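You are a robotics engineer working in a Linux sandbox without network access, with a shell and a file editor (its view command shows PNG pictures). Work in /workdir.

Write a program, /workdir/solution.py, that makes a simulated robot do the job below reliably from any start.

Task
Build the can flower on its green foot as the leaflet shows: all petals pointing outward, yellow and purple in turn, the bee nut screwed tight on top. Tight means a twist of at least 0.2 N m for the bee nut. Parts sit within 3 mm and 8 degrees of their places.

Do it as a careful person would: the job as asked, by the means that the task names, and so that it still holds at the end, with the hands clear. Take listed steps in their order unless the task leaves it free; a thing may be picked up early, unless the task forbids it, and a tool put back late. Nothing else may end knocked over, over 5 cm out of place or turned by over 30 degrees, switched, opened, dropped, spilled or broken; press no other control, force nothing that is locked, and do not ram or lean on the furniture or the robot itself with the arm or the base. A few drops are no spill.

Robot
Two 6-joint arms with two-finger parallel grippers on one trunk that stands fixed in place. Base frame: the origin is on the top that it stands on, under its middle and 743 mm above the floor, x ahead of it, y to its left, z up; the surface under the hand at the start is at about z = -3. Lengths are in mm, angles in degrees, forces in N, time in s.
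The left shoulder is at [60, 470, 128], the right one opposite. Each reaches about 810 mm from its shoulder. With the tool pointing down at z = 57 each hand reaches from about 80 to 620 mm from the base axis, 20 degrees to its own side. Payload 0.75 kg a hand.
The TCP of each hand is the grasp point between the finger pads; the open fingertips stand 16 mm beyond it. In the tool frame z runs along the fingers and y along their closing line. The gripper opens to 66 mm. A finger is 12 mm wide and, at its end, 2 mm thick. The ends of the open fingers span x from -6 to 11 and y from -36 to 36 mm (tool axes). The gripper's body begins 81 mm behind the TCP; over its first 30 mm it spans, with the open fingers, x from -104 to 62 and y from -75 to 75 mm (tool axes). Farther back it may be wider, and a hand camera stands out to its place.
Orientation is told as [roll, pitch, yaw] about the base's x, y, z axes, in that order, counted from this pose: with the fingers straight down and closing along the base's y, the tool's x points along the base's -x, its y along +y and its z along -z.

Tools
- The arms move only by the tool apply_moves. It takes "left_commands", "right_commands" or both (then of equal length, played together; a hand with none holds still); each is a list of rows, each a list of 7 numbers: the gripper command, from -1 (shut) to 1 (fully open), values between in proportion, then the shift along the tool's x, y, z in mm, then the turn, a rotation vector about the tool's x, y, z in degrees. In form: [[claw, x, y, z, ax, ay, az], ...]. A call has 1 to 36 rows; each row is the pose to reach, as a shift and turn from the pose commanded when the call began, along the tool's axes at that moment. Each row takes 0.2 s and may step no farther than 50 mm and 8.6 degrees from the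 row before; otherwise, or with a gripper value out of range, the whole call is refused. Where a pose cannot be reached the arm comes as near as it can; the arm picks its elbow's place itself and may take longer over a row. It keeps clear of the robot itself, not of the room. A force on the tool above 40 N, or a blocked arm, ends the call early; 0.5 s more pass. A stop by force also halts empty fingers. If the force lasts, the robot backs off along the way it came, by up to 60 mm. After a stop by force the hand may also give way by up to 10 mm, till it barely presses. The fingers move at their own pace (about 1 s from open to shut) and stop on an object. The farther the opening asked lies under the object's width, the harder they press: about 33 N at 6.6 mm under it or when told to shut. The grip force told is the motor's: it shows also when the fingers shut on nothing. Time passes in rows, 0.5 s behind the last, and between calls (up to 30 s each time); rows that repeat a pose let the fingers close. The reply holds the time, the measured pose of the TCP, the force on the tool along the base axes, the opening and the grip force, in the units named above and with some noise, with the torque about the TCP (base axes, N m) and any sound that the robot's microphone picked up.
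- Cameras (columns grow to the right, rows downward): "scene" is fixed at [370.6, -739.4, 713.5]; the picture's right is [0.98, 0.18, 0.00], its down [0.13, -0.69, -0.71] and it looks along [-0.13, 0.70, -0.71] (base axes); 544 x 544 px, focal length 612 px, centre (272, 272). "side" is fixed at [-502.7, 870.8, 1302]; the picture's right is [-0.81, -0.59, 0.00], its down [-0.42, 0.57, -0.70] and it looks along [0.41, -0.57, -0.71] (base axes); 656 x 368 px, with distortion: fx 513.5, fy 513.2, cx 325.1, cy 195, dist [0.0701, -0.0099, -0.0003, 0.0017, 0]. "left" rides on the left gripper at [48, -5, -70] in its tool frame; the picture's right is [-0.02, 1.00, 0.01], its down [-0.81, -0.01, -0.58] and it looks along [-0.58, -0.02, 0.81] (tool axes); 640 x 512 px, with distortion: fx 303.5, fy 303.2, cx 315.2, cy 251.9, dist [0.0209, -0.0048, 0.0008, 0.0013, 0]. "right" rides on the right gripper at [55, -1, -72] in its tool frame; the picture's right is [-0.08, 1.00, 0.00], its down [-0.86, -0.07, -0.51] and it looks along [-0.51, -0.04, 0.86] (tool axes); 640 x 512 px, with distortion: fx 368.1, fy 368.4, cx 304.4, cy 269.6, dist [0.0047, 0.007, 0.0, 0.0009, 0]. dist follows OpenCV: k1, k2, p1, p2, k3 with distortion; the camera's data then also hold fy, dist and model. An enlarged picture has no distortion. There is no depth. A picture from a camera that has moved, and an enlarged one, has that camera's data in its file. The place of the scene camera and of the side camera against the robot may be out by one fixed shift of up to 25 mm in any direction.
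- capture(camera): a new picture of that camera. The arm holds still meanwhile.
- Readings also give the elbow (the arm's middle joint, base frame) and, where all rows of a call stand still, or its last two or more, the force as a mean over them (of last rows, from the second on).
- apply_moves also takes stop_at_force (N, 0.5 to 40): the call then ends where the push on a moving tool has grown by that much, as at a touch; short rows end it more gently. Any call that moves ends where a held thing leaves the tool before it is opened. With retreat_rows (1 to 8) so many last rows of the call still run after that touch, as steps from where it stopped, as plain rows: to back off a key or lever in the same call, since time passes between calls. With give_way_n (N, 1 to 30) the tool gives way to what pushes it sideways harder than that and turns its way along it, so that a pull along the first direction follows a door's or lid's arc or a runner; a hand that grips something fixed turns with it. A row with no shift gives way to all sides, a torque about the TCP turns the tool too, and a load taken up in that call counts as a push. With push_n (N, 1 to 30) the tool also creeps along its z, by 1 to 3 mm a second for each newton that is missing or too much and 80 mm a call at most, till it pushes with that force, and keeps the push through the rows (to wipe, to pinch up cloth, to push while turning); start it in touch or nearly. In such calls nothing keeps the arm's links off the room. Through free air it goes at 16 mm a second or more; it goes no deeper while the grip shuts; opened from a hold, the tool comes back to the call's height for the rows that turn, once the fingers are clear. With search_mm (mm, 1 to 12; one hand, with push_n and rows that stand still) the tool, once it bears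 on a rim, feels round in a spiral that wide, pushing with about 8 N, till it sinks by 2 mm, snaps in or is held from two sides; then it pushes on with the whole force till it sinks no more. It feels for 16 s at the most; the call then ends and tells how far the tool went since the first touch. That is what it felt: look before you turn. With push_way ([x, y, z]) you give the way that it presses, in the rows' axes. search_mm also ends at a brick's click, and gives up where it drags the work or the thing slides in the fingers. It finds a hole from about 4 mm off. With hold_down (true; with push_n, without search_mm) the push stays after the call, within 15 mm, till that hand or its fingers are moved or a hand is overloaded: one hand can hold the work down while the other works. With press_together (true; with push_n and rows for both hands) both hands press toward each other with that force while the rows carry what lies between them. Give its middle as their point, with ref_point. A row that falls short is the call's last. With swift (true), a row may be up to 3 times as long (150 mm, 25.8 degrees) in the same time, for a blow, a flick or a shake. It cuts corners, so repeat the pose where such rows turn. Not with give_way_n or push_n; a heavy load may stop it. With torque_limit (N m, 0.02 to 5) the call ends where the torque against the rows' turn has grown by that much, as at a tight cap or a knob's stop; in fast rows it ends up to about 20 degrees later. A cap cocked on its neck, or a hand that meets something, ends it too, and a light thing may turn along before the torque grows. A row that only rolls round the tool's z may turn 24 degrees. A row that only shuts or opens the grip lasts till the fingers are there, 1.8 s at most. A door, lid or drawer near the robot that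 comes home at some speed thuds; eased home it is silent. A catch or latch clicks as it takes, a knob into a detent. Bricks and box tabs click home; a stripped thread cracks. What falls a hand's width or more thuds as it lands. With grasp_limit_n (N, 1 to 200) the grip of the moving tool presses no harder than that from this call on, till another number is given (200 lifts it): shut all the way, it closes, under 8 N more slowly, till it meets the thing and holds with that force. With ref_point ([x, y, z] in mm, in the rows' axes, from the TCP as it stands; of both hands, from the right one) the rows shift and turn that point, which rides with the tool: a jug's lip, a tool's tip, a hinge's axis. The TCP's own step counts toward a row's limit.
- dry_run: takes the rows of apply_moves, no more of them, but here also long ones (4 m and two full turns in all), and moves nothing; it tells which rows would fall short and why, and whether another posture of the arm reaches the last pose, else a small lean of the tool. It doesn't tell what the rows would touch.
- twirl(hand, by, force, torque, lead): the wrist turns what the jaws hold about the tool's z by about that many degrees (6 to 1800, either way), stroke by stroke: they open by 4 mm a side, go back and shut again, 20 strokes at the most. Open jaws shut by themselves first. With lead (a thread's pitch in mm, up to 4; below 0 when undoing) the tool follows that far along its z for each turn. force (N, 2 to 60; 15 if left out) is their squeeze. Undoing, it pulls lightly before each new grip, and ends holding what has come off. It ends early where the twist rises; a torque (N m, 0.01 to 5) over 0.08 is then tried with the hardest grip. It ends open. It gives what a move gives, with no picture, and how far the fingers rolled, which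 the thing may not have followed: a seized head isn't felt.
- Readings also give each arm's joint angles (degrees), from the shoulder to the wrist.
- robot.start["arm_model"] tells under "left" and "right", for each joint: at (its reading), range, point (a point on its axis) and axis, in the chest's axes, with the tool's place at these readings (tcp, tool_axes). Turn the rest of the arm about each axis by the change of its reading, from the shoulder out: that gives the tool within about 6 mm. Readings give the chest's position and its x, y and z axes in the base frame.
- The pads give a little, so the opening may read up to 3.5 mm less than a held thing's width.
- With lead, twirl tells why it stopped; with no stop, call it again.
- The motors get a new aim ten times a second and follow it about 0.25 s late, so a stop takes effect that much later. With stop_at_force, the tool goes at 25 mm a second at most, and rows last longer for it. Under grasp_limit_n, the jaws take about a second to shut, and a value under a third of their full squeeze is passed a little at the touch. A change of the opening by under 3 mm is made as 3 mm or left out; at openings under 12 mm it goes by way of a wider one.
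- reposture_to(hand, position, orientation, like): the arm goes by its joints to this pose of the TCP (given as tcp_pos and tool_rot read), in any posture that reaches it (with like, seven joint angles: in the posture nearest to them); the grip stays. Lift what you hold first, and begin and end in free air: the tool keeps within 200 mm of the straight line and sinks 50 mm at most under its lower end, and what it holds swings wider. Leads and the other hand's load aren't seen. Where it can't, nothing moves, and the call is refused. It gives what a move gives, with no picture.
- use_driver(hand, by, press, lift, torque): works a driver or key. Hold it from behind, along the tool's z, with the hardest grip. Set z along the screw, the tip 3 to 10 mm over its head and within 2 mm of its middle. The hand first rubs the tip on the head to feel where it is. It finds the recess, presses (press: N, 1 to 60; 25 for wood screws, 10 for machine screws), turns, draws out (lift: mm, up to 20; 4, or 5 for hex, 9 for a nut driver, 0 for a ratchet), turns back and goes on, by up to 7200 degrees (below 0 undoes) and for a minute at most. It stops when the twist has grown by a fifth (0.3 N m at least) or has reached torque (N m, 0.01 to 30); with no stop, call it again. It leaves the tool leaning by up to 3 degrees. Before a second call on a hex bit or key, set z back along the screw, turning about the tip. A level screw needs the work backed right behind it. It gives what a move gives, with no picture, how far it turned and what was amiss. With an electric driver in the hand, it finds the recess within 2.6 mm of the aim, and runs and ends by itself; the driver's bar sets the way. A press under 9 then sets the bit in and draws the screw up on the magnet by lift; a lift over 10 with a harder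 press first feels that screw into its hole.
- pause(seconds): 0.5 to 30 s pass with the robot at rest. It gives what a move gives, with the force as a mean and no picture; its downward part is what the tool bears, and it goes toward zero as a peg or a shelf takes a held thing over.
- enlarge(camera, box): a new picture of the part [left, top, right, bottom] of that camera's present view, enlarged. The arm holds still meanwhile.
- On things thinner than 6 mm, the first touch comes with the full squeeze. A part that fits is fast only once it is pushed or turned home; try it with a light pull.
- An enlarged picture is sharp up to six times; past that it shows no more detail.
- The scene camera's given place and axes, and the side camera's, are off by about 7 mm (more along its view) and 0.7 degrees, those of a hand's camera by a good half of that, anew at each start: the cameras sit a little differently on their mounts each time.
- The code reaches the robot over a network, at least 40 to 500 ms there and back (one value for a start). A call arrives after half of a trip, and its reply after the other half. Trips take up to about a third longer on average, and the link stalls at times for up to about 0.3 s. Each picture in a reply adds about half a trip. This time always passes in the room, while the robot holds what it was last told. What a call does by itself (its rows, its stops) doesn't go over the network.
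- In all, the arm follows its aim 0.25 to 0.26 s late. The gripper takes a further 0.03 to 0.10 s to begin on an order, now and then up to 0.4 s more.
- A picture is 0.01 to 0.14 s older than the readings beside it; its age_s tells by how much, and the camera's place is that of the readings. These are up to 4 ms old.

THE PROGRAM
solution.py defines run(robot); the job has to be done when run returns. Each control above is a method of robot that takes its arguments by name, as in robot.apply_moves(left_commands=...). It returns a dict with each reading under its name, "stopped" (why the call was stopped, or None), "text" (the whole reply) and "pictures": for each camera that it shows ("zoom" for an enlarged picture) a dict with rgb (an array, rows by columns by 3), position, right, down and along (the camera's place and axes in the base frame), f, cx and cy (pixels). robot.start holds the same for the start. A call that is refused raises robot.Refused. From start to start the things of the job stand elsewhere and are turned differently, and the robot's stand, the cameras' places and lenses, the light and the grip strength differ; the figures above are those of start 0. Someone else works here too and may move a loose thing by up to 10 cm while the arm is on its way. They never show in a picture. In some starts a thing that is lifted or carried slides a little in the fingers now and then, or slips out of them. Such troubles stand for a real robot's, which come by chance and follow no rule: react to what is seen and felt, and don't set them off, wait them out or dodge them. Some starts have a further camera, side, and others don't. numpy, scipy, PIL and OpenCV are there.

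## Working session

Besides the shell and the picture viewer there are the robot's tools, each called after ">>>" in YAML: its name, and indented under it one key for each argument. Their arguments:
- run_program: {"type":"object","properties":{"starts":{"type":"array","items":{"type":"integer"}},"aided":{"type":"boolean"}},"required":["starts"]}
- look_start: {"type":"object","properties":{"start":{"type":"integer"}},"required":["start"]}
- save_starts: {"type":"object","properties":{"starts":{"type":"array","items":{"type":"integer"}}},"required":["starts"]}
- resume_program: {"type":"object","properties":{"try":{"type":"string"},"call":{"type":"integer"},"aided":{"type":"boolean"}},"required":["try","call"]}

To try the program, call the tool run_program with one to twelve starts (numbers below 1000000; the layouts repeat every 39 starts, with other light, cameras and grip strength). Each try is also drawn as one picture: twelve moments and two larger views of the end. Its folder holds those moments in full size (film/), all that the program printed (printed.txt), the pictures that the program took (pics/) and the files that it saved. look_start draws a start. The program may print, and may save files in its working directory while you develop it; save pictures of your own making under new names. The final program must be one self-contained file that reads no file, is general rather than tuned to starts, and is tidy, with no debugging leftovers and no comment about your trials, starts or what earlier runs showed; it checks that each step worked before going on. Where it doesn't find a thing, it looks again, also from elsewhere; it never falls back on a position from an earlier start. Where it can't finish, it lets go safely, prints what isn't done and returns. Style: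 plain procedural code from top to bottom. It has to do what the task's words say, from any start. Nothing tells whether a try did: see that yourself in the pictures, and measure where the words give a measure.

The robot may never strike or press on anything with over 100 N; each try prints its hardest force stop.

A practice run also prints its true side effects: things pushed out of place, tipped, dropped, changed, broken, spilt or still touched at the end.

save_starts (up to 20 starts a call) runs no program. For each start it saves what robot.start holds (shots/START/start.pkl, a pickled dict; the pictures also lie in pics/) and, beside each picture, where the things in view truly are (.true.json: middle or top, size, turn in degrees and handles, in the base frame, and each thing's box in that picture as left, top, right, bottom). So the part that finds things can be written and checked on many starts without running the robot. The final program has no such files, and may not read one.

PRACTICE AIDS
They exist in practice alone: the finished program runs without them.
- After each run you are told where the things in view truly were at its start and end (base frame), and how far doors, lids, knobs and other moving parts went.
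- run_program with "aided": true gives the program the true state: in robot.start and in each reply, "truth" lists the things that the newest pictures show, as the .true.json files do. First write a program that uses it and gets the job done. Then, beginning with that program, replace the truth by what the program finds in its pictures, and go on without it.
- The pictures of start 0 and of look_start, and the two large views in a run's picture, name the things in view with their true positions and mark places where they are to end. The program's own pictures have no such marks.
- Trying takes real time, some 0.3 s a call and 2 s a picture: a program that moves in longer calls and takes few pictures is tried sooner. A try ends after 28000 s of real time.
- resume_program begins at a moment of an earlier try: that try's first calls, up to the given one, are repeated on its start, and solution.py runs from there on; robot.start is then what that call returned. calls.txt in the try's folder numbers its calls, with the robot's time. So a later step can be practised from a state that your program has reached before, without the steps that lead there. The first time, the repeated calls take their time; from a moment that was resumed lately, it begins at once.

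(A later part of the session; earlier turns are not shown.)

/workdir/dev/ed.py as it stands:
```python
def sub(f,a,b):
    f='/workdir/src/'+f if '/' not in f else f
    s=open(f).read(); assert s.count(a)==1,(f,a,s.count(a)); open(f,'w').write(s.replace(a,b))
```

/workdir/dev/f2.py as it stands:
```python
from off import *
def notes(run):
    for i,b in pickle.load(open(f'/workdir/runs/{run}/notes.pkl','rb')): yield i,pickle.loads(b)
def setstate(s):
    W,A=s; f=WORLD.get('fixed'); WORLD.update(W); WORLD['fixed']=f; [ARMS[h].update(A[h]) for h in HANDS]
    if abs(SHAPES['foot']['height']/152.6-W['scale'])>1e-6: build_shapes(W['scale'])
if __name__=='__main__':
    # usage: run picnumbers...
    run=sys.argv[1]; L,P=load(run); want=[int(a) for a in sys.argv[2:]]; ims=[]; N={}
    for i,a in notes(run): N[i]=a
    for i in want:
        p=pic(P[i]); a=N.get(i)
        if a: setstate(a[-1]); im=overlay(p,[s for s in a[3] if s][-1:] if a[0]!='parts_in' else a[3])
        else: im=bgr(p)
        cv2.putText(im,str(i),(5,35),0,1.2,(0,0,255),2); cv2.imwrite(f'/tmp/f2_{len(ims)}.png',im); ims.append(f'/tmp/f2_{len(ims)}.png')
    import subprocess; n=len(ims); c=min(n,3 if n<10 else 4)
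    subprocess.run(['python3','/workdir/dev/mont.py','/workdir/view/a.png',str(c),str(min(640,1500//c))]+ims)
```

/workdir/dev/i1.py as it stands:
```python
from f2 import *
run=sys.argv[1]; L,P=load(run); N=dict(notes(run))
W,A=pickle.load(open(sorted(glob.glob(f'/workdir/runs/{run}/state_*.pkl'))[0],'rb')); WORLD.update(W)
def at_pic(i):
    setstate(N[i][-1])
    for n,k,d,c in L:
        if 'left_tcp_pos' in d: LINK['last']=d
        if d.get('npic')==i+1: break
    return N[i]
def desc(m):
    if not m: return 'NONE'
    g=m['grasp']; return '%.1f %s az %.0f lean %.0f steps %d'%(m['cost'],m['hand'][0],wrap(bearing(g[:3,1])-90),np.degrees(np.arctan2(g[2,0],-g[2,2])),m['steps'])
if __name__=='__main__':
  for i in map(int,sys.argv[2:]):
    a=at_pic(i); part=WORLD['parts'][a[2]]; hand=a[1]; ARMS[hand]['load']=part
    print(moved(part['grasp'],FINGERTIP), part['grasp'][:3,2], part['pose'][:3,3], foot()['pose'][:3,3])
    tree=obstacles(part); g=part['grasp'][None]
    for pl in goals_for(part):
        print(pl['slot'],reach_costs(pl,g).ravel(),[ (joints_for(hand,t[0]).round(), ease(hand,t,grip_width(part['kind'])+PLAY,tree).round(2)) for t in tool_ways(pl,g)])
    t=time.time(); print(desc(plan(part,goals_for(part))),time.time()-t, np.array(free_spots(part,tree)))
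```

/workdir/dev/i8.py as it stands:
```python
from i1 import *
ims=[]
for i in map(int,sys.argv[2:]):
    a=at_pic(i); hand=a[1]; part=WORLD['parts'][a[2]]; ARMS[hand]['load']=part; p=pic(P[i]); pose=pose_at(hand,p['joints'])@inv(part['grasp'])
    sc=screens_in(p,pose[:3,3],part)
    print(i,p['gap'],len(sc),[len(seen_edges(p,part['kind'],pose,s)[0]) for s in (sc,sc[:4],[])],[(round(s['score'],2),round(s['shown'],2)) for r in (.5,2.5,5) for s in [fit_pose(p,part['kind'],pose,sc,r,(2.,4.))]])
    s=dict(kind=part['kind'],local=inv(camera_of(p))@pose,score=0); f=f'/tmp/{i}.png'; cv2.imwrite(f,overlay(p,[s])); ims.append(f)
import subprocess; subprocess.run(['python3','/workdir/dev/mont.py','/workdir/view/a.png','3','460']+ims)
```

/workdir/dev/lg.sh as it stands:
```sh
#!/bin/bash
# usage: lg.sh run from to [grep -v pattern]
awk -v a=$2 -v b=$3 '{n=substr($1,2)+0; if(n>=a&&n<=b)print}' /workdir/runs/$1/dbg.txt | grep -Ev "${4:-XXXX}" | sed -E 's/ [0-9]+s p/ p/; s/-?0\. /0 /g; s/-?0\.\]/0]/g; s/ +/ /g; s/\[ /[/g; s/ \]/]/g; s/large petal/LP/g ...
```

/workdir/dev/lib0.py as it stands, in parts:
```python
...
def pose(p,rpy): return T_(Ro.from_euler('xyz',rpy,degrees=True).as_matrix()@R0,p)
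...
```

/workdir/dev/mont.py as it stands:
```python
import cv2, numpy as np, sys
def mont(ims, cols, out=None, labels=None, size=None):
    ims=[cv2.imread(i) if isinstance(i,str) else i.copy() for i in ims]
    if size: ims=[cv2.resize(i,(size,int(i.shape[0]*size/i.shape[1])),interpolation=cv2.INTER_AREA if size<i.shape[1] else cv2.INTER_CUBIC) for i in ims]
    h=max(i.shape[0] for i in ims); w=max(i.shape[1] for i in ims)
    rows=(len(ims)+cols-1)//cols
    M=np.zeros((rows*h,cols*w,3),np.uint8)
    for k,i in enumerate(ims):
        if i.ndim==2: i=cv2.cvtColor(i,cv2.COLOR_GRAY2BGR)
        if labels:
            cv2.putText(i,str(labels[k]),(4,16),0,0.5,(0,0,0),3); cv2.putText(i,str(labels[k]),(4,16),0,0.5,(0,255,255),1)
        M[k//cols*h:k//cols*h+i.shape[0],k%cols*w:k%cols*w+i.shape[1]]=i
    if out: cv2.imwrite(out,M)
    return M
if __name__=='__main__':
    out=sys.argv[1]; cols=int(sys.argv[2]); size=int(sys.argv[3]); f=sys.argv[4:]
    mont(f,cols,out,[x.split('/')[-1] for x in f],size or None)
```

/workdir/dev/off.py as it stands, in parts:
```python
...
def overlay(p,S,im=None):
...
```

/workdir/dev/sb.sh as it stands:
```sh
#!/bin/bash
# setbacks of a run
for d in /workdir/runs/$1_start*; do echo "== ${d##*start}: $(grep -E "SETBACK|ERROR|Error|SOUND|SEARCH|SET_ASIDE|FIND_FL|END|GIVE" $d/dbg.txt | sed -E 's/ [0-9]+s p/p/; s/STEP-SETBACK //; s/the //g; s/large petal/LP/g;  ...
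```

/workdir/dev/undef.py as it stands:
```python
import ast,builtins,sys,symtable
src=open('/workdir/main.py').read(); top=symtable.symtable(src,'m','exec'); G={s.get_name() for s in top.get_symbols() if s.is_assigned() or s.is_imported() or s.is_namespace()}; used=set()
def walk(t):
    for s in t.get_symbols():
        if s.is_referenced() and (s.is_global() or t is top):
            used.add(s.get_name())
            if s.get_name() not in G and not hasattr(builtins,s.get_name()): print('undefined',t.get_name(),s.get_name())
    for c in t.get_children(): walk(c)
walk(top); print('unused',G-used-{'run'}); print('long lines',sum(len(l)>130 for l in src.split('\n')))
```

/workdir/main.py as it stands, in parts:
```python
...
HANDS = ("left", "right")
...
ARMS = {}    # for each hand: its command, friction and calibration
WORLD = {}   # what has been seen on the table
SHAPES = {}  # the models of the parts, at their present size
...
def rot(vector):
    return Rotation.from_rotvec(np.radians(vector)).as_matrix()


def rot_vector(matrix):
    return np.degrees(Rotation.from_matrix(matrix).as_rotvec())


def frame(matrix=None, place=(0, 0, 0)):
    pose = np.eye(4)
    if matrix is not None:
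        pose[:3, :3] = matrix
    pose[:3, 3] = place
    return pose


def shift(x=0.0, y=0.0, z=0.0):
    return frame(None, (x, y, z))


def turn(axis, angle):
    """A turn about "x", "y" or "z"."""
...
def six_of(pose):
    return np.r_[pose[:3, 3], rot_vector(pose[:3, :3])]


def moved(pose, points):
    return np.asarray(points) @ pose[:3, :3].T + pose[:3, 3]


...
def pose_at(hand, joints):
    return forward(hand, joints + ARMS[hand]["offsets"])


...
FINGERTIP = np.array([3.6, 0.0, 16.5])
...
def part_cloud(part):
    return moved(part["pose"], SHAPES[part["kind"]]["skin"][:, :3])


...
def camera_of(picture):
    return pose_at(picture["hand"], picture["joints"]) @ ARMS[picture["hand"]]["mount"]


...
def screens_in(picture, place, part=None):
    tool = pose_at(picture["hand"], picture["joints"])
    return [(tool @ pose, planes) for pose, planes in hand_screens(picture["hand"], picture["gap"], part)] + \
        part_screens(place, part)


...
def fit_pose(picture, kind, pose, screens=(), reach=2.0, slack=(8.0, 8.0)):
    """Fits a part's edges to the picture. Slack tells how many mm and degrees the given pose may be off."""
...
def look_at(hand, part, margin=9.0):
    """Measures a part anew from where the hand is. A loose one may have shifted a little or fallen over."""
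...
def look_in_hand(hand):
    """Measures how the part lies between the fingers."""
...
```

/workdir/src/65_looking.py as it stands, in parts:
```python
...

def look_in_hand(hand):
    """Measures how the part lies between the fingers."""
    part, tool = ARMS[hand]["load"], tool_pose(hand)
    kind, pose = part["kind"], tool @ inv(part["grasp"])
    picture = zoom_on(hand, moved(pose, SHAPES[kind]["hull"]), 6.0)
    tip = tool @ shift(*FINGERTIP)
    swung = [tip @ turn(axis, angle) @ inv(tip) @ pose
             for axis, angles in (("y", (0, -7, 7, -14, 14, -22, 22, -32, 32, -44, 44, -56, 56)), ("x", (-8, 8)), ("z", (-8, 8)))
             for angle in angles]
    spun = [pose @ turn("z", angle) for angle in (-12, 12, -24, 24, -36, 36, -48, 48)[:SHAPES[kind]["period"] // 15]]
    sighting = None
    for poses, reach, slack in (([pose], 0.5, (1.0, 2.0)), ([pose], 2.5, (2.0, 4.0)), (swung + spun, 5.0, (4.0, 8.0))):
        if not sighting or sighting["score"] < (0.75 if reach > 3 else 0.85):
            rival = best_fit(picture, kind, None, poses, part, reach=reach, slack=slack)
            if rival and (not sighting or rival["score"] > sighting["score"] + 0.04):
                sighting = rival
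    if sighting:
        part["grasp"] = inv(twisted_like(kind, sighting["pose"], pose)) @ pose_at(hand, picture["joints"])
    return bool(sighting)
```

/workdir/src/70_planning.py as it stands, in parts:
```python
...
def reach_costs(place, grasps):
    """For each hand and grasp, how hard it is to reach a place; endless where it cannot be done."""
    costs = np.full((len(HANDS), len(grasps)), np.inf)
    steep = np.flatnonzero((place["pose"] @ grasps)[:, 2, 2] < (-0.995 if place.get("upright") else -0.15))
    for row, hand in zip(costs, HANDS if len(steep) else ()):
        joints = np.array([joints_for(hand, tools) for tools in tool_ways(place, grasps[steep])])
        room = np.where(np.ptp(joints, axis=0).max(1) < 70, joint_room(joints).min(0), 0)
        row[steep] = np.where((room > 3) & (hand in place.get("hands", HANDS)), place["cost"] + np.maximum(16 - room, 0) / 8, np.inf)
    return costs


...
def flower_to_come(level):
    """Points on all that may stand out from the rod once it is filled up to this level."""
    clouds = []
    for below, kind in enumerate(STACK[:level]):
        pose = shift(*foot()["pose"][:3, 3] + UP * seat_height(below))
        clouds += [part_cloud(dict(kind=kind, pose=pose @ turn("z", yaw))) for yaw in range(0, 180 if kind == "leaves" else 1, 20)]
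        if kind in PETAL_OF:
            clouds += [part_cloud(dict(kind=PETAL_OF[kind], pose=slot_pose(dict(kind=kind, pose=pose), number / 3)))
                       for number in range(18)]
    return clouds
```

View /workdir/view/a.png

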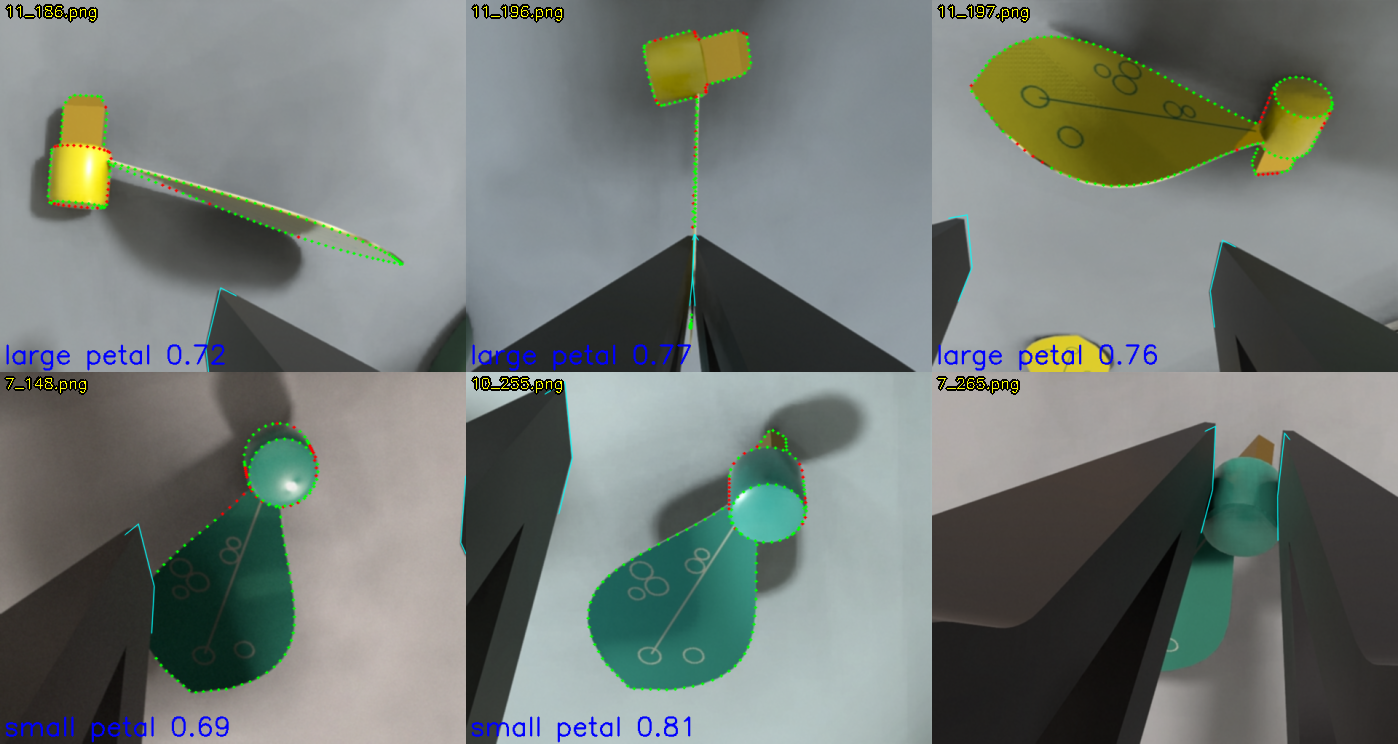

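```bash
cd /workdir/dev && export OMP_NUM_THREADS=1 && python3 i8.py 038_start13 280 307 && cat > k3.py <<'EOF'
from i1 import *
import main
for i in map(int,sys.argv[2:]):
    a=at_pic(i); hand=a[1]; part=WORLD['parts'][a[2]]; p=pic(P[i]); main.zoom_on=lambda *a: p; t=time.time()
    if a[0]=='in_hand':
        ARMS[hand]['load']=part; b=part['grasp']; r=look_in_hand(hand); print(i,r,six_of(inv(b)@part['grasp']),time.time()-t)
    else:
        b=part['pose']; r=look_at(hand,part); print(i,r,part['pose'][:3,2:].T,time.time()-t)
EOF
python3 k3.py 038_start7 265 268 367 370 371 372; python3 undef.py; awk 'length>130{print FILENAME": "FNR}' ../src/*.py; cp -r ../src ../old/src_v6
```

```text
280 10.2 6 [44, 44, 139] [(np.float64(0.85), np.float64(0.29)), (np.float64(0.85), np.float64(0.29)), (np.float64(0.85), np.float64(0.29))]
307 10.3 4 [68, 68, 138] [(np.float64(0.87), np.float64(0.51)), (np.float64(0.86), np.float64(0.51)), (np.float64(0.87), np.float64(0.51))]
265 False [-0. -0.  0. -0. -0.  0.] 0.34612417221069336
268 False [-0. -0.  0. -0. -0.  0.] 0.49509644508361816
367 True [[  0.84  -0.55  -0.  ]
 [248.09 117.69   8.24]] 0.5943419933319092
370 True [[  0.27  -0.24   0.93]
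 [162.76  13.3    8.69]] 0.42344117164611816
371 True [[  0.99   0.14  -0.04]
 [143.44  15.88  10.87]] 0.4571845531463623
372 False [[ -0.01   0.03   1.  ]
 [173.09  14.33  -3.92]] 0.42597055435180664
unused set()
long lines 2
../src/70_planning.py: 82
../src/70_planning.py: 278
```

```bash
cd /workdir/dev && export OMP_NUM_THREADS=1 && cat > k4.py <<'EOF'
from i1 import *
i=int(sys.argv[2]); a=at_pic(i); hand=a[1]; part=WORLD['parts'][a[2]]; p=pic(P[i]); ARMS[hand]['load']=part
tool=pose_at(hand,p['joints']); pose=tool@inv(part['grasp']); sc=screens_in(p,pose[:3,3],part); rng=np.random.default_rng(0); R=[]
c=tool@shift(*moved(inv(part['grasp']),[0,0,5]))
for k in range(1500):
    q=c@frame(rot(rng.normal(size=3)*[20,45,30]))@inv(c)@pose
    s=fit_pose(p,part['kind'],q,sc,5.,(4.,12.))
    if s['score']>.3: s=fit_pose(p,part['kind'],s['pose'],sc,1.2,(4.,12.))
    R.append(s)
R.sort(key=lambda s:-s['score'])
print('planned',moved(inv(part['grasp']),[0,0,5])-FINGERTIP,inv(part['grasp'])[:3,:3].T)
for s in R[:5]:
    l=inv(tool)@s['pose']; print(round(s['score'],2),round(s['shown'],2),moved(l,[0,0,5])-FINGERTIP,rot_vector(l[:3,:3]@part['grasp'][:3,:3]))
cv2.imwrite('/workdir/view/a.png',np.hstack([overlay(p,R[:1]),overlay(p,[dict(kind=part['kind'],local=inv(camera_of(p))@pose,score=0)])]))
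EOF
python3 k4.py 038_start7 265; ../dev/lg.sh 038_start7 692 705
```

```text
planned [ 0.09 -0.    1.06] [[-0.83 -0.5  -0.24]
 [-0.48  0.87 -0.14]
 [ 0.28  0.   -0.96]]
0.53 0.29 [-5.6   0.38 -3.21] [-17.04 -39.46  17.79]
0.51 0.28 [-4.26  5.11  3.28] [ 9.7  -8.63 45.62]
0.49 0.42 [-6.35  3.26  7.32] [-13.71  11.   -15.77]
0.48 0.36 [-6.19  0.17 -2.39] [ 12.11 -49.48  -3.55]
0.48 0.36 [-1.87  3.77  0.28] [  -8.46 -103.1   -31.85]
[693 p264] settle 1.5 2 [-2.2 -0.6 -0.7] [-0.8 0.2 1.6]
[700 p264] settle 0.8 6 [-1.8 -0.2 -1.2] [0.4 0.1 0.4]
[701 p264] dip 4.4 [0.8 0.2 -1.7]
[702 p264] dip -1.7 [1.5 -0.8 0.2]
[705 p265] in_hand False [None, None, None] gap 9.6 [0 0 0] [0 0 0]
[705 p265] STEP-SETBACK the SP is not held well
[705 p265] MOVE SP teal held [525. 285. 5.] tilt 0 0.3 l az 30 lean 16 steps 1 5
```

View /workdir/view/a.png

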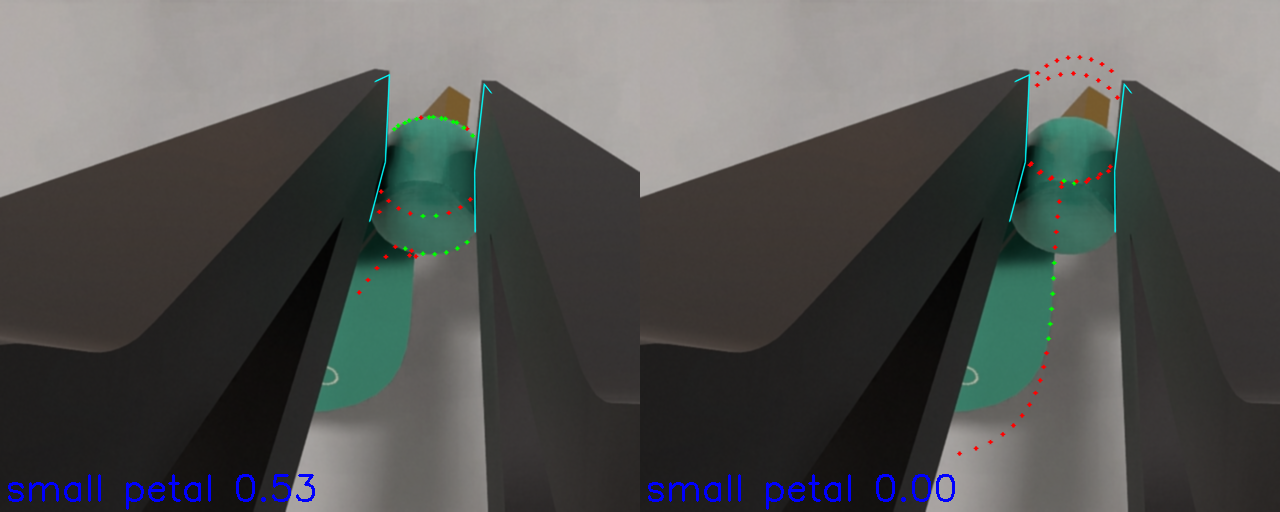

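```bash
cd /workdir/dev && export OMP_NUM_THREADS=1 && cat > /tmp/e.py <<'EOF'
from ed import sub
s=open('/workdir/src/65_looking.py').read()
a=s.index('    tip = tool @ shift(*FINGERTIP)'); b=s.index('    sighting = None\n    for poses, reach')
s=s[:a]+s[b:]
s=s.replace('(swung + spun, 5.0, (4.0, 8.0))):','(slid_poses(kind, pose, tool), 5.0, (4.0, 8.0))):')
s=s.replace('''    for poses, reach, slack in (([pose], 0.5, (1.0, 2.0)), ([pose], 2.5, (2.0, 4.0)), (slid_poses(kind, pose, tool), 5.0, (4.0, 8.0))):
''','''    for poses, reach, slack in (([pose], 0.5, 1.0), ([pose], 2.5, 2.0), (slid_poses(kind, pose, tool), 5.0, 4.0)):
''').replace('part, reach=reach, slack=slack)','part, reach=reach, slack=(slack, 2 * slack))')
s=s.replace('''def look_in_hand(hand):''','''def slid_poses(kind, pose, tool):
    """Poses that a held part may have come to: swung or slid in the fingers, spun, or tipped before they shut."""
    tip, base = tool @ shift(*FINGERTIP), pose @ shift(z=SHAPES[kind]["hull"][:, 2].min())
    changes = [turn("y", angle) for angle in (0, -7, 7, -14, 14, -22, 22, -32, 32, -44, 44)]
    changes += [change for way in (-1, 1) for change in (turn("x", 8 * way), turn("z", 8 * way), shift(6 * way), shift(z=6 * way))]
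    spun = [pose @ turn("z", angle) for angle in (-12, 12, -24, 24, -36, 36, -48, 48)[:SHAPES[kind]["period"] // 15]]
    tipped = [base @ turn("y", angle) @ inv(base) @ pose for angle in (13, 26, -13)]
    return [tip @ change @ inv(tip) @ pose for change in changes] + spun + tipped


def look_in_hand(hand):''')
open('/workdir/src/65_looking.py','w').write(s)
sub('70_planning.py','''        row[steep] = np.where((room > 3) & (hand in place.get("hands", HANDS)), place["cost"] + np.maximum(16 - room, 0) / 8, np.inf)
''','''        if hand in place.get("hands", HANDS):
            row[steep] = np.where(room > 3, place["cost"] + np.maximum(16 - room, 0) / 8, np.inf)
''')
sub('70_planning.py','''        clouds += [part_cloud(dict(kind=kind, pose=pose @ turn("z", yaw))) for yaw in range(0, 180 if kind == "leaves" else 1, 20)]
''','''        for yaw in range(0, 180, 20) if kind == "leaves" else [0]:
            clouds.append(part_cloud(dict(kind=kind, pose=pose @ turn("z", yaw))))
''')
sub('65_looking.py','''    changes += [change for way in (-1, 1) for change in (turn("x", 8 * way), turn("z", 8 * way), shift(6 * way), shift(z=6 * way))]
''','''    for way in (-1, 1):
        changes += [turn("x", 8 * way), turn("z", 8 * way), shift(x=6 * way), shift(z=6 * way)]
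''')
EOF
python3 - < /tmp/e.py; ./use.sh full; python3 k3.py 038_start7 265 268; python3 undef.py
```

```text
265 True [ 14.41   0.09   5.2    1.19 -27.74  -1.23] 0.4168877601623535
268 True [ 15.34   0.31   5.53   0.26 -27.87   2.16] 0.5920314788818359
unused set()
long lines 0
```

>>> run_program:
  starts: [12,13,14,15,16,17,18,19,20,21]

```text
start 12: the program ran to its end; ended at 1163 s after 907 calls; force stops 0; side effects: none; picture: runs/039_start12/film.png
truly, at the start (base frame, mm): flower foot middle [303.0, 162.0, 71.0], turned 144.0 degrees; long stem bead middle [229.0, 268.0, 10.0], turned -135.0 degrees; pair of leaves middle [398.0, 223.0, 5.0], turned 88.0 degrees; long stem bead middle [488.0, -162.0, 10.0], turned -99.0 degrees; large slotted disc middle [121.0, -149.0, 10.0], turned 0.0 degrees; spacer bead middle [365.0, 309.0, 6.0], turned -74.0 degrees; small slotted disc middle [320.0, 261.0, 10.0], turned 18.0 degrees; domed bead middle [425.0, -113.0, 5.0], turned -135.0 degrees; large petal middle [224.0, 12.0, 1.0], turned 40.0 degrees; large petal middle [317.0, 4.0, 1.0], turned -126.0 degrees; large petal middle [284.0, -98.0, 18.0], turned -84.0 degrees; large petal middle [89.0, 57.0, 1.0], turned 179.0 degrees; large petal middle [408.0, 31.0, 1.0], turned 11.0 degrees; large petal middle [361.0, -144.0, 1.0], turned 171.0 degrees; small petal middle [73.0, 145.0, 9.0], turned -131.0 degrees; small petal middle [84.0, 308.0, 9.0], turned -99.0 degrees
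truly, at the end (base frame, mm): flower foot middle [303.0, 160.0, 71.0], turned 142.0 degrees; long stem bead middle [303.0, 161.0, 27.0], turned -148.0 degrees; pair of leaves middle [303.0, 160.0, 43.0], turned -2.0 degrees; long stem bead middle [303.0, 161.0, 59.0], turned -13.0 degrees; large slotted disc middle [303.0, 160.0, 79.0], turned 0.0 degrees; spacer bead middle [303.0, 160.0, 96.0], turned -26.0 degrees; small slotted disc middle [303.0, 161.0, 113.0], turned 30.0 degrees; domed bead middle [303.0, 161.0, 129.0], turned -173.0 degrees; large petal middle [333.0, 211.0, 82.0], turned 60.0 degrees; large petal middle [362.0, 161.0, 82.0], turned 1.0 degrees; large petal middle [333.0, 110.0, 82.0], turned -59.0 degrees; large petal middle [274.0, 211.0, 82.0], turned 120.0 degrees; large petal middle [245.0, 160.0, 82.0], turned -180.0 degrees; large petal middle [273.0, 110.0, 82.0], turned -123.0 degrees; small petal middle [264.0, 183.0, 114.0], turned 150.0 degrees; small petal middle [342.0, 138.0, 114.0], turned -30.0 degrees
The flower is built; the wrist read 0.47 N m at the nut.
{'calls': 907, 'pics': 359} 1968 152

start 13: the program ran to its end; ended at 1408 s after 1175 calls; force stops 0; side effects: the hand isn't clear of cf heart; picture: runs/039_start13/film.png
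truly, at the start (base frame, mm): flower foot middle [328.0, -21.0, 68.0], turned -95.0 degrees; long stem bead middle [209.0, 33.0, 5.0], turned -71.0 degrees; pair of leaves middle [469.0, 15.0, 0.0], turned -76.0 degrees; long stem bead middle [292.0, -345.0, 5.0], turned 32.0 degrees; large slotted disc middle [385.0, 111.0, 5.0], turned 0.0 degrees; spacer bead middle [143.0, 20.0, 1.0], turned -2.0 degrees; small slotted disc middle [192.0, -58.0, 5.0], turned -158.0 degrees; domed bead middle [459.0, -104.0, 0.0], turned -133.0 degrees; large petal middle [176.0, -262.0, -4.0], turned 20.0 degrees; large petal middle [182.0, -171.0, -4.0], turned -145.0 degrees; large petal middle [350.0, -109.0, -4.0], turned 82.0 degrees; large petal middle [621.0, -264.0, -4.0], turned 12.0 degrees; large petal middle [406.0, -316.0, -4.0], turned 99.0 degrees; large petal middle [486.0, -172.0, -4.0], turned -146.0 degrees; small petal middle [160.0, 302.0, 5.0], turned 113.0 degrees; small petal middle [253.0, 358.0, 5.0], turned -140.0 degrees
truly, at the end (base frame, mm): flower foot middle [328.0, -21.0, 68.0], turned -95.0 degrees; long stem bead middle [328.0, -21.0, 22.0], turned 39.0 degrees; pair of leaves middle [329.0, -21.0, 39.0], turned -118.0 degrees; long stem bead middle [328.0, -21.0, 55.0], turned 52.0 degrees; large slotted disc middle [328.0, -21.0, 76.0], turned 5.0 degrees; spacer bead middle [328.0, -21.0, 93.0], turned 14.0 degrees; small slotted disc middle [328.0, -22.0, 111.0], turned -23.0 degrees; domed bead middle [328.0, -21.0, 127.0], turned -125.0 degrees; large petal middle [388.0, -16.0, 79.0], turned 4.0 degrees; large petal middle [269.0, -26.0, 79.0], turned -175.0 degrees; large petal middle [293.0, 27.0, 79.0], turned 127.0 degrees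; large petal middle [353.0, 33.0, 79.0], turned 66.0 degrees; large petal middle [303.0, -76.0, 79.0], turned -115.0 degrees; large petal middle [362.0, -71.0, 79.0], turned -57.0 degrees; small petal middle [365.0, 6.0, 111.0], turned 38.0 degrees; small petal middle [323.0, 24.0, 111.0], turned 97.0 degrees
solution.py:984: RuntimeWarning: invalid value encountered in divide
  (paint, pixels(small, moved(local, skin[:, :3])), 0.3 * facing / facing.sum())):
RuntimeError('too many pictures')
{'calls': 1175, 'pics': 525} 2010 247

start 14: the program ran to its end; ended at 1165 s after 924 calls; force stops 0; side effects: none; picture: runs/039_start14/film.png
truly, at the start (base frame, mm): flower foot middle [274.0, 45.0, 62.0], turned -118.0 degrees; long stem bead middle [538.0, 307.0, 1.0], turned 87.0 degrees; pair of leaves middle [450.0, 73.0, -4.0], turned 5.0 degrees; long stem bead middle [150.0, -210.0, 1.0], turned -28.0 degrees; large slotted disc middle [354.0, -107.0, 1.0], turned -84.0 degrees; spacer bead middle [249.0, 156.0, -3.0], turned 146.0 degrees; small slotted disc middle [413.0, 188.0, 1.0], turned 71.0 degrees; domed bead middle [335.0, 149.0, -4.0], turned -143.0 degrees; large petal middle [112.0, -7.0, -7.0], turned -2.0 degrees; large petal middle [339.0, -253.0, -7.0], turned 178.0 degrees; large petal middle [399.0, 12.0, -7.0], turned -12.0 degrees; large petal middle [439.0, -68.0, -7.0], turned 149.0 degrees; large petal middle [142.0, -313.0, -7.0], turned -109.0 degrees; large petal middle [453.0, -265.0, -7.0], turned 24.0 degrees; small petal middle [136.0, 91.0, 1.0], turned 98.0 degrees; small petal middle [110.0, 299.0, 1.0], turned 45.0 degrees
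truly, at the end (base frame, mm): flower foot middle [274.0, 45.0, 62.0], turned -123.0 degrees; long stem bead middle [274.0, 46.0, 49.0], turned 82.0 degrees; pair of leaves middle [274.0, 45.0, 33.0], turned -8.0 degrees; long stem bead middle [273.0, 46.0, 18.0], turned 33.0 degrees; large slotted disc middle [274.0, 46.0, 69.0], turned 51.0 degrees; spacer bead middle [274.0, 46.0, 86.0], turned 156.0 degrees; small slotted disc middle [274.0, 46.0, 103.0], turned -96.0 degrees; domed bead middle [273.0, 45.0, 118.0], turned -103.0 degrees; large petal middle [331.0, 37.0, 72.0], turned -9.0 degrees; large petal middle [217.0, 54.0, 72.0], turned 172.0 degrees; large petal middle [238.0, 1.0, 72.0], turned -128.0 degrees; large petal middle [294.0, -8.0, 72.0], turned -71.0 degrees; large petal middle [253.0, 99.0, 72.0], turned 111.0 degrees; large petal middle [310.0, 90.0, 72.0], turned 51.0 degrees; small petal middle [234.0, 28.0, 103.0], turned -156.0 degrees; small petal middle [238.0, 72.0, 103.0], turned 144.0 degrees
The flower is built; the wrist read 0.45 N m at the nut.
{'calls': 924, 'pics': 328} 1991 161

start 15: the program ran to its end; ended at 1369 s after 990 calls; force stops 0; side effects: none; picture: runs/039_start15/film.png
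truly, at the start (base frame, mm): flower foot middle [363.0, -35.0, 69.0], turned 144.0 degrees; long stem bead middle [97.0, 280.0, 7.0], turned -124.0 degrees; pair of leaves middle [470.0, -29.0, 2.0], turned -79.0 degrees; long stem bead middle [403.0, -149.0, 7.0], turned 167.0 degrees; large slotted disc middle [314.0, -163.0, 7.0], turned -74.0 degrees; spacer bead middle [159.0, 213.0, 3.0], turned 158.0 degrees; small slotted disc middle [204.0, 131.0, 7.0], turned -103.0 degrees; domed bead middle [266.0, -62.0, 2.0], turned -28.0 degrees; large petal middle [213.0, -234.0, -1.0], turned -100.0 degrees; large petal middle [415.0, -287.0, 10.0], turned -37.0 degrees; large petal middle [198.0, -84.0, -1.0], turned 88.0 degrees; large petal middle [28.0, -166.0, -1.0], turned -132.0 degrees; large petal middle [239.0, -322.0, -1.0], turned 21.0 degrees; large petal middle [370.0, -295.0, 6.0], turned -10.0 degrees; small petal middle [443.0, 350.0, 7.0], turned -6.0 degrees; small petal middle [297.0, 134.0, 7.0], turned 135.0 degrees
truly, at the end (base frame, mm): flower foot middle [358.0, -46.0, 69.0], turned 139.0 degrees; long stem bead middle [358.0, -46.0, 56.0], turned -33.0 degrees; pair of leaves middle [358.0, -46.0, 40.0], turned 178.0 degrees; long stem bead middle [358.0, -46.0, 24.0], turned 143.0 degrees; large slotted disc middle [358.0, -46.0, 77.0], turned -123.0 degrees; spacer bead middle [358.0, -46.0, 94.0], turned -115.0 degrees; small slotted disc middle [358.0, -46.0, 111.0], turned -93.0 degrees; domed bead middle [358.0, -46.0, 127.0], turned -43.0 degrees; large petal middle [390.0, 3.0, 80.0], turned 57.0 degrees; large petal middle [332.0, 7.0, 80.0], turned 117.0 degrees; large petal middle [300.0, -43.0, 80.0], turned 177.0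 degrees; large petal middle [417.0, -49.0, 80.0], turned -3.0 degrees; large petal middle [385.0, -98.0, 80.0], turned -63.0 degrees; large petal middle [326.0, -95.0, 80.0], turned -124.0 degrees; small petal middle [398.0, -25.0, 112.0], turned 28.0 degrees; small petal middle [360.0, -1.0, 112.0], turned 87.0 degrees
The flower is built; the wrist read 0.44 N m at the nut.
{'calls': 990, 'pics': 351} 2210 171

start 16: the program ran to its end; ended at 1215 s after 928 calls; force stops 0; side effects: none; picture: runs/039_start16/film.png
truly, at the start (base frame, mm): flower foot middle [308.0, 66.0, 67.0], turned 8.0 degrees; long stem bead middle [172.0, -9.0, 3.0], turned -124.0 degrees; pair of leaves middle [414.0, 60.0, -2.0], turned 39.0 degrees; long stem bead middle [301.0, -91.0, 3.0], turned -50.0 degrees; large slotted disc middle [187.0, 72.0, 3.0], turned 113.0 degrees; spacer bead middle [274.0, -130.0, -1.0], turned 167.0 degrees; small slotted disc middle [336.0, 203.0, 3.0], turned -2.0 degrees; domed bead middle [442.0, -118.0, -2.0], turned 2.0 degrees; large petal middle [115.0, -114.0, -6.0], turned 6.0 degrees; large petal middle [382.0, -51.0, -6.0], turned -40.0 degrees; large petal middle [490.0, -291.0, -6.0], turned -101.0 degrees; large petal middle [400.0, -217.0, 11.0], turned -85.0 degrees; large petal middle [275.0, -256.0, 6.0], turned 179.0 degrees; large petal middle [335.0, -318.0, -6.0], turned -122.0 degrees; small petal middle [304.0, 362.0, 2.0], turned -121.0 degrees; small petal middle [65.0, 201.0, 2.0], turned 172.0 degrees
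truly, at the end (base frame, mm): flower foot middle [307.0, 66.0, 67.0], turned 7.0 degrees; long stem bead middle [308.0, 66.0, 20.0], turned 64.0 degrees; pair of leaves middle [307.0, 65.0, 37.0], turned 28.0 degrees; long stem bead middle [307.0, 65.0, 54.0], turned -20.0 degrees; large slotted disc middle [307.0, 66.0, 75.0], turned 149.0 degrees; spacer bead middle [307.0, 65.0, 93.0], turned 23.0 degrees; small slotted disc middle [307.0, 65.0, 110.0], turned 56.0 degrees; domed bead middle [307.0, 65.0, 127.0], turned 103.0 degrees; large petal middle [360.0, 95.0, 78.0], turned 29.0 degrees; large petal middle [254.0, 36.0, 78.0], turned -151.0 degrees; large petal middle [305.0, 5.0, 78.0], turned -92.0 degrees; large petal middle [359.0, 35.0, 78.0], turned -30.0 degrees; large petal middle [255.0, 97.0, 78.0], turned 149.0 degrees; large petal middle [308.0, 126.0, 78.0], turned 89.0 degrees; small petal middle [328.0, 23.0, 111.0], turned -64.0 degrees; small petal middle [281.0, 27.0, 111.0], turned -126.0 degrees
The flower is built; the wrist read 0.52 N m at the nut.
{'calls': 928, 'pics': 355} 2092 145

start 17: the program ran to its end; ended at 1388 s after 939 calls; force stops 0; side effects: none; picture: runs/039_start17/film.png
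truly, at the start (base frame, mm): flower foot middle [276.0, -6.0, 65.0], turned -86.0 degrees; long stem bead middle [280.0, 121.0, 4.0], turned 173.0 degrees; pair of leaves middle [392.0, 109.0, 0.0], turned 77.0 degrees; long stem bead middle [192.0, 397.0, 4.0], turned -48.0 degrees; large slotted disc middle [154.0, 113.0, 4.0], turned -88.0 degrees; spacer bead middle [266.0, -109.0, 1.0], turned 37.0 degrees; small slotted disc middle [349.0, 222.0, 4.0], turned -81.0 degrees; domed bead middle [60.0, 332.0, 0.0], turned -71.0 degrees; large petal middle [113.0, -276.0, -4.0], turned 170.0 degrees; large petal middle [93.0, -55.0, -4.0], turned -82.0 degrees; large petal middle [285.0, -228.0, -4.0], turned -5.0 degrees; large petal middle [371.0, -57.0, -4.0], turned 158.0 degrees; large petal middle [388.0, -188.0, 3.0], turned 91.0 degrees; large petal middle [516.0, -202.0, -4.0], turned 28.0 degrees; small petal middle [162.0, -82.0, 4.0], turned -99.0 degrees; small petal middle [243.0, 355.0, 4.0], turned -153.0 degrees
truly, at the end (base frame, mm): flower foot middle [278.0, -4.0, 65.0], turned -107.0 degrees; long stem bead middle [278.0, -4.0, 21.0], turned 126.0 degrees; pair of leaves middle [278.0, -4.0, 37.0], turned -19.0 degrees; long stem bead middle [278.0, -4.0, 53.0], turned -42.0 degrees; large slotted disc middle [278.0, -4.0, 73.0], turned -140.0 degrees; spacer bead middle [278.0, -4.0, 90.0], turned 3.0 degrees; small slotted disc middle [278.0, -4.0, 106.0], turned -114.0 degrees; domed bead middle [278.0, -4.0, 122.0], turned 38.0 degrees; large petal middle [235.0, -41.0, 76.0], turned -139.0 degrees; large petal middle [289.0, -61.0, 76.0], turned -80.0 degrees; large petal middle [323.0, 33.0, 76.0], turned 40.0 degrees; large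 petal middle [333.0, -23.0, 76.0], turned -19.0 degrees; large petal middle [224.0, 15.0, 76.0], turned 161.0 degrees; small petal middle [261.0, -44.0, 107.0], turned -113.0 degrees; small petal middle [235.0, -9.0, 107.0], turned -173.0 degrees; small petal middle [305.0, -40.0, 107.0], turned -53.0 degrees
The flower is built; the wrist read 0.42 N m at the nut.
{'calls': 939, 'pics': 357} 2214 124

start 18: the program ran to its end; ended at 1375 s after 1001 calls; force stops 0; side effects: none; picture: runs/039_start18/film.png
truly, at the start (base frame, mm): flower foot middle [352.0, 19.0, 70.0], turned -86.0 degrees; long stem bead middle [187.0, 70.0, 8.0], turned -1.0 degrees; pair of leaves middle [382.0, 170.0, 3.0], turned -65.0 degrees; long stem bead middle [89.0, 116.0, 8.0], turned 23.0 degrees; large slotted disc middle [347.0, -123.0, 8.0], turned 155.0 degrees; spacer bead middle [173.0, 187.0, 4.0], turned 95.0 degrees; small slotted disc middle [277.0, 150.0, 8.0], turned 123.0 degrees; domed bead middle [451.0, -87.0, 3.0], turned -78.0 degrees; large petal middle [285.0, -301.0, -1.0], turned 141.0 degrees; large petal middle [101.0, -237.0, -1.0], turned -71.0 degrees; large petal middle [105.0, -47.0, -1.0], turned 169.0 degrees; large petal middle [379.0, -286.0, -1.0], turned 160.0 degrees; large petal middle [83.0, -125.0, -1.0], turned 169.0 degrees; large petal middle [563.0, -265.0, -1.0], turned -45.0 degrees; small petal middle [199.0, -88.0, 8.0], turned 25.0 degrees; small petal middle [119.0, 297.0, 8.0], turned -109.0 degrees
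truly, at the end (base frame, mm): flower foot middle [345.0, 36.0, 70.0], turned -101.0 degrees; long stem bead middle [344.0, 37.0, 25.0], turned 33.0 degrees; pair of leaves middle [345.0, 36.0, 41.0], turned 168.0 degrees; long stem bead middle [344.0, 36.0, 57.0], turned 78.0 degrees; large slotted disc middle [344.0, 36.0, 78.0], turned 168.0 degrees; spacer bead middle [344.0, 36.0, 95.0], turned 14.0 degrees; small slotted disc middle [345.0, 36.0, 112.0], turned -166.0 degrees; domed bead middle [345.0, 36.0, 128.0], turned -146.0 degrees; large petal middle [305.0, -8.0, 80.0], turned -132.0 degrees; large petal middle [385.0, 79.0, 80.0], turned 46.0 degrees; large petal middle [402.0, 24.0, 80.0], turned -12.0 degrees; large petal middle [363.0, -19.0, 80.0], turned -71.0 degrees; large petal middle [326.0, 92.0, 80.0], turned 108.0 degrees; large petal middle [287.0, 48.0, 80.0], turned 169.0 degrees; small petal middle [333.0, -7.0, 112.0], turned -106.0 degrees; small petal middle [388.0, 47.0, 112.0], turned 14.0 degrees
The flower is built; the wrist read 0.43 N m at the nut.
{'calls': 1001, 'pics': 382} 2324 157

start 19: the program ran to its end; ended at 1429 s after 976 calls; force stops 0; side effects: none; picture: runs/039_start19/film.png
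truly, at the start (base frame, mm): flower foot middle [169.0, 148.0, 72.0], turned -91.0 degrees; long stem bead middle [430.0, 386.0, 10.0], turned 146.0 degrees; pair of leaves middle [312.0, 216.0, 5.0], turned -169.0 degrees; long stem bead middle [390.0, 14.0, 10.0], turned -179.0 degrees; large slotted disc middle [307.0, 5.0, 10.0], turned -178.0 degrees; spacer bead middle [466.0, 101.0, 6.0], turned 166.0 degrees; small slotted disc middle [159.0, 38.0, 10.0], turned 106.0 degrees; domed bead middle [505.0, -294.0, 5.0], turned -175.0 degrees; large petal middle [216.0, -312.0, 1.0], turned -120.0 degrees; large petal middle [380.0, -296.0, 1.0], turned -110.0 degrees; large petal middle [232.0, -182.0, 8.0], turned 4.0 degrees; large petal middle [163.0, -104.0, 1.0], turned 113.0 degrees; large petal middle [437.0, -81.0, 1.0], turned -64.0 degrees; large petal middle [367.0, -248.0, 13.0], turned -117.0 degrees; small petal middle [238.0, 365.0, 9.0], turned -26.0 degrees; small petal middle [434.0, 23.0, 9.0], turned 96.0 degrees
truly, at the end (base frame, mm): flower foot middle [171.0, 147.0, 72.0], turned -100.0 degrees; long stem bead middle [171.0, 147.0, 60.0], turned 145.0 degrees; pair of leaves middle [171.0, 147.0, 43.0], turned 171.0 degrees; long stem bead middle [171.0, 147.0, 27.0], turned 149.0 degrees; large slotted disc middle [172.0, 147.0, 81.0], turned 172.0 degrees; spacer bead middle [171.0, 147.0, 98.0], turned 150.0 degrees; small slotted disc middle [172.0, 147.0, 115.0], turned 78.0 degrees; domed bead middle [172.0, 147.0, 132.0], turned -112.0 degrees; large petal middle [209.0, 195.0, 83.0], turned 52.0 degrees; large petal middle [134.0, 101.0, 83.0], turned -128.0 degrees; large petal middle [194.0, 92.0, 83.0], turned -68.0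 degrees; large petal middle [149.0, 203.0, 83.0], turned 112.0 degrees; large petal middle [112.0, 156.0, 83.0], turned 172.0 degrees; large petal middle [231.0, 139.0, 83.0], turned -8.0 degrees; small petal middle [138.0, 178.0, 116.0], turned 138.0 degrees; small petal middle [216.0, 161.0, 116.0], turned 18.0 degrees
The flower is built; the wrist read 0.52 N m at the nut.
{'calls': 976, 'pics': 351} 2308 131

start 20: the program ran to its end; ended at 1365 s after 1027 calls; force stops 2, the hardest at 40 N; side effects: none; picture: runs/039_start20/film.png
truly, at the start (base frame, mm): flower foot middle [341.0, 109.0, 67.0], turned -166.0 degrees; long stem bead middle [305.0, 193.0, 7.0], turned -117.0 degrees; pair of leaves middle [420.0, 256.0, 2.0], turned -84.0 degrees; long stem bead middle [206.0, -152.0, 7.0], turned -99.0 degrees; large slotted disc middle [405.0, -23.0, 7.0], turned 62.0 degrees; spacer bead middle [326.0, 467.0, 3.0], turned 174.0 degrees; small slotted disc middle [214.0, 172.0, 7.0], turned -43.0 degrees; domed bead middle [507.0, -114.0, 2.0], turned 20.0 degrees; large petal middle [608.0, -164.0, -2.0], turned -132.0 degrees; large petal middle [234.0, 97.0, -2.0], turned 170.0 degrees; large petal middle [283.0, -193.0, -2.0], turned -64.0 degrees; large petal middle [306.0, -1.0, -2.0], turned 113.0 degrees; large petal middle [121.0, 72.0, -2.0], turned -169.0 degrees; large petal middle [373.0, -196.0, -2.0], turned -103.0 degrees; small petal middle [242.0, 470.0, 6.0], turned 177.0 degrees; small petal middle [270.0, 384.0, 7.0], turned -154.0 degrees
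truly, at the end (base frame, mm): flower foot middle [344.0, 107.0, 67.0], turned -76.0 degrees; long stem bead middle [345.0, 107.0, 23.0], turned -35.0 degrees; pair of leaves middle [345.0, 107.0, 39.0], turned -91.0 degrees; long stem bead middle [344.0, 106.0, 55.0], turned -5.0 degrees; large slotted disc middle [344.0, 106.0, 75.0], turned -149.0 degrees; spacer bead middle [344.0, 106.0, 92.0], turned -104.0 degrees; small slotted disc middle [344.0, 106.0, 108.0], turned 121.0 degrees; domed bead middle [344.0, 107.0, 124.0], turned 157.0 degrees; large petal middle [345.0, 49.0, 78.0], turned -88.0 degrees; large petal middle [295.0, 76.0, 78.0], turned -148.0 degrees; large petal middle [393.0, 137.0, 78.0], turned 32.0 degrees; large petal middle [342.0, 164.0, 78.0], turned 91.0 degrees; large petal middle [293.0, 133.0, 78.0], turned 152.0 degrees; large petal middle [394.0, 79.0, 78.0], turned -28.0 degrees; small petal middle [388.0, 107.0, 109.0], turned 1.0 degrees; small petal middle [321.0, 144.0, 109.0], turned 121.0 degrees
The flower is built; the wrist read 0.45 N m at the nut.
{'calls': 1027, 'pics': 349} 2490 146

start 21: the program ran to its end; ended at 1161 s after 899 calls; force stops 0; side effects: none; picture: runs/039_start21/film.png
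truly, at the start (base frame, mm): flower foot middle [283.0, 115.0, 69.0], turned 13.0 degrees; long stem bead middle [374.0, 420.0, 7.0], turned -45.0 degrees; pair of leaves middle [404.0, 95.0, 3.0], turned -83.0 degrees; long stem bead middle [234.0, -111.0, 7.0], turned 151.0 degrees; large slotted disc middle [181.0, -63.0, 7.0], turned -173.0 degrees; spacer bead middle [463.0, 345.0, 4.0], turned -52.0 degrees; small slotted disc middle [412.0, 200.0, 7.0], turned 127.0 degrees; domed bead middle [350.0, -21.0, 3.0], turned -137.0 degrees; large petal middle [91.0, -225.0, -1.0], turned -81.0 degrees; large petal middle [392.0, -211.0, 16.0], turned -80.0 degrees; large petal middle [192.0, -256.0, -1.0], turned 129.0 degrees; large petal middle [394.0, -94.0, -1.0], turned -71.0 degrees; large petal middle [352.0, -219.0, 16.0], turned -80.0 degrees; large petal middle [545.0, -199.0, -1.0], turned 75.0 degrees; small petal middle [373.0, 389.0, 8.0], turned 52.0 degrees; small petal middle [209.0, 375.0, 7.0], turned 113.0 degrees
truly, at the end (base frame, mm): flower foot middle [283.0, 115.0, 69.0], turned 13.0 degrees; long stem bead middle [283.0, 115.0, 56.0], turned -59.0 degrees; pair of leaves middle [283.0, 115.0, 40.0], turned -180.0 degrees; long stem bead middle [283.0, 115.0, 24.0], turned 29.0 degrees; large slotted disc middle [283.0, 115.0, 77.0], turned -180.0 degrees; spacer bead middle [283.0, 115.0, 94.0], turned -55.0 degrees; small slotted disc middle [283.0, 115.0, 111.0], turned 150.0 degrees; domed bead middle [350.0, -21.0, 3.0], turned -137.0 degrees; large petal middle [224.0, 113.0, 80.0], turned -176.0 degrees; large petal middle [255.0, 64.0, 80.0], turned -119.0 degrees; large petal middle [313.0, 65.0, 80.0], turned -60.0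 degrees; large petal middle [342.0, 115.0, 80.0], turned -1.0 degrees; large petal middle [313.0, 166.0, 80.0], turned 58.0 degrees; large petal middle [254.0, 166.0, 80.0], turned 120.0 degrees; small petal middle [314.0, 228.0, 8.0], turned -70.0 degrees; small petal middle [283.0, 159.0, 112.0], turned 90.0 degrees
Not done: small petal, small petal, dome, bee, tightening the nut.
{'calls': 899, 'pics': 366} 1658 245
```

```bash
cd /workdir; dev/sb.sh 039 22
```

```text
== 12: [240p186] SET_ASIDE left [608p289] SP has slid in fingers [619p292] SP did not go in [628p295] SP did not go in [632p297] SP has slid in fingers [639p298] SET_ASIDE left [907p358] END [] 0 [0.47] 
== 13: [230p162] SET_ASIDE right [251p165] SET_ASIDE left [594p262] SEARCH SP True calls 16 [624p268] stopped in row 16 (left hand): held thing left tool; command [626p268] SP has slipped [632p272] SEARCH SP True calls 6 [668p278] stopped in row 5 (right hand): held thing left tool; command [670p278] SP has slipped [679p285] SEARCH SP True calls 9 [740p299] SP has slid in fingers [744p301] SP has slid in fingers [757p304] SP did not go in [758p304] SOUND heard: thud [758p304] stopped in row 21 (left hand): held thing left tool; command [760p304] SP has slipped [954p471] SEARCH SP True calls 194     if COUNT['pics'] > 520: raise RuntimeError('too many pictures') RuntimeError: too many pictures [1175p524] END ['bee'] 1 [0.0] 
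== 14: [216p159] SET_ASIDE left [924p327] END [] 0 [0.45] 
== 15: [238p172] SET_ASIDE right [619p271] SP has slid in fingers [665p281] arm does not settle [740p298] SP did not go in [990p350] END [] 0 [0.44] 
== 16: [216p178] bead did not go in [228p181] bead did not go in [262p190] leaves did not go in [317p205] large disc has slid in fingers [377p221] LP did not go in [928p354] END [] 0 [0.52] 
== 17: [247p184] SET_ASIDE right [269p187] SET_ASIDE right [364p209] LP is not seen in hand [368p211] LP is not seen in hand [372p213] LP is not seen in hand [800p331] dome did not go in [923p349] flower has been moved [939p356] END [] 0 [0.42] 
== 18: [262p190] SET_ASIDE left [355p212] LP has slid in fingers [364p215] LP did not go in [377p218] LP did not go in [394p221] LP did not go in [401p222] SET_ASIDE right [549p261] LP is not where it was [559p269] SEARCH LP True calls 10 [1001p381] END [] 0 [0.43] 
== 19: [229p170] SET_ASIDE left [576p258] SP is not where it was [593p273] SEARCH SP True calls 17 [976p350] END [] 0 [0.52] 
== 20: [217p160] SET_ASIDE left [234p163] SET_ASIDE left [554p252] SP has slid in fingers [571p255] SP did not go in [586p258] SP did not go in [598p261] SP did not go in [605p262] SET_ASIDE left [658p276] arm fell short [659p276] arm fell short [660p276] arm fell short [757p299] SP did not go in [774p304] arm fell short [775p304] arm fell short [776p304] arm fell short [777p304] arm fell short [949p336] stopped in row 2 (left hand): force on tool passed its limit [978p338] stopped in row 2 (left hand): force on tool passed its limit [1011p341] flower has been moved [1027p348] END [] 0 [0.45] 
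== 21: [294p184] LP is not seen in hand [307p187] LP did not go in [311p189] LP is not seen in hand [315p191] LP has slid in fingers [316p191] SET_ASIDE left stopped in row 11 (left hand): held thing lef [316p191] stopped in row 11 (left hand): held thing left tool; command [318p191] LP has slipped [330p201] SEARCH LP True calls 12 [354p206] LP did not go in [431p225] LP has slid in fingers [655p283] SP is not held well [657p283] SP has slipped [664p288] SEARCH SP True calls 7 [676p291] SOUND heard: thud [676p291] stopped in row 5 (left hand): held thing left tool; commande [686p295] SP is not seen in its place [697p304] SEARCH SP True calls 11 [716p306] arm does not settle [739p310] SP has slid in fingers [860p337] no way to get a SP [860p337] SP is not where it was [867p342] SEARCH SP True calls 7 
```

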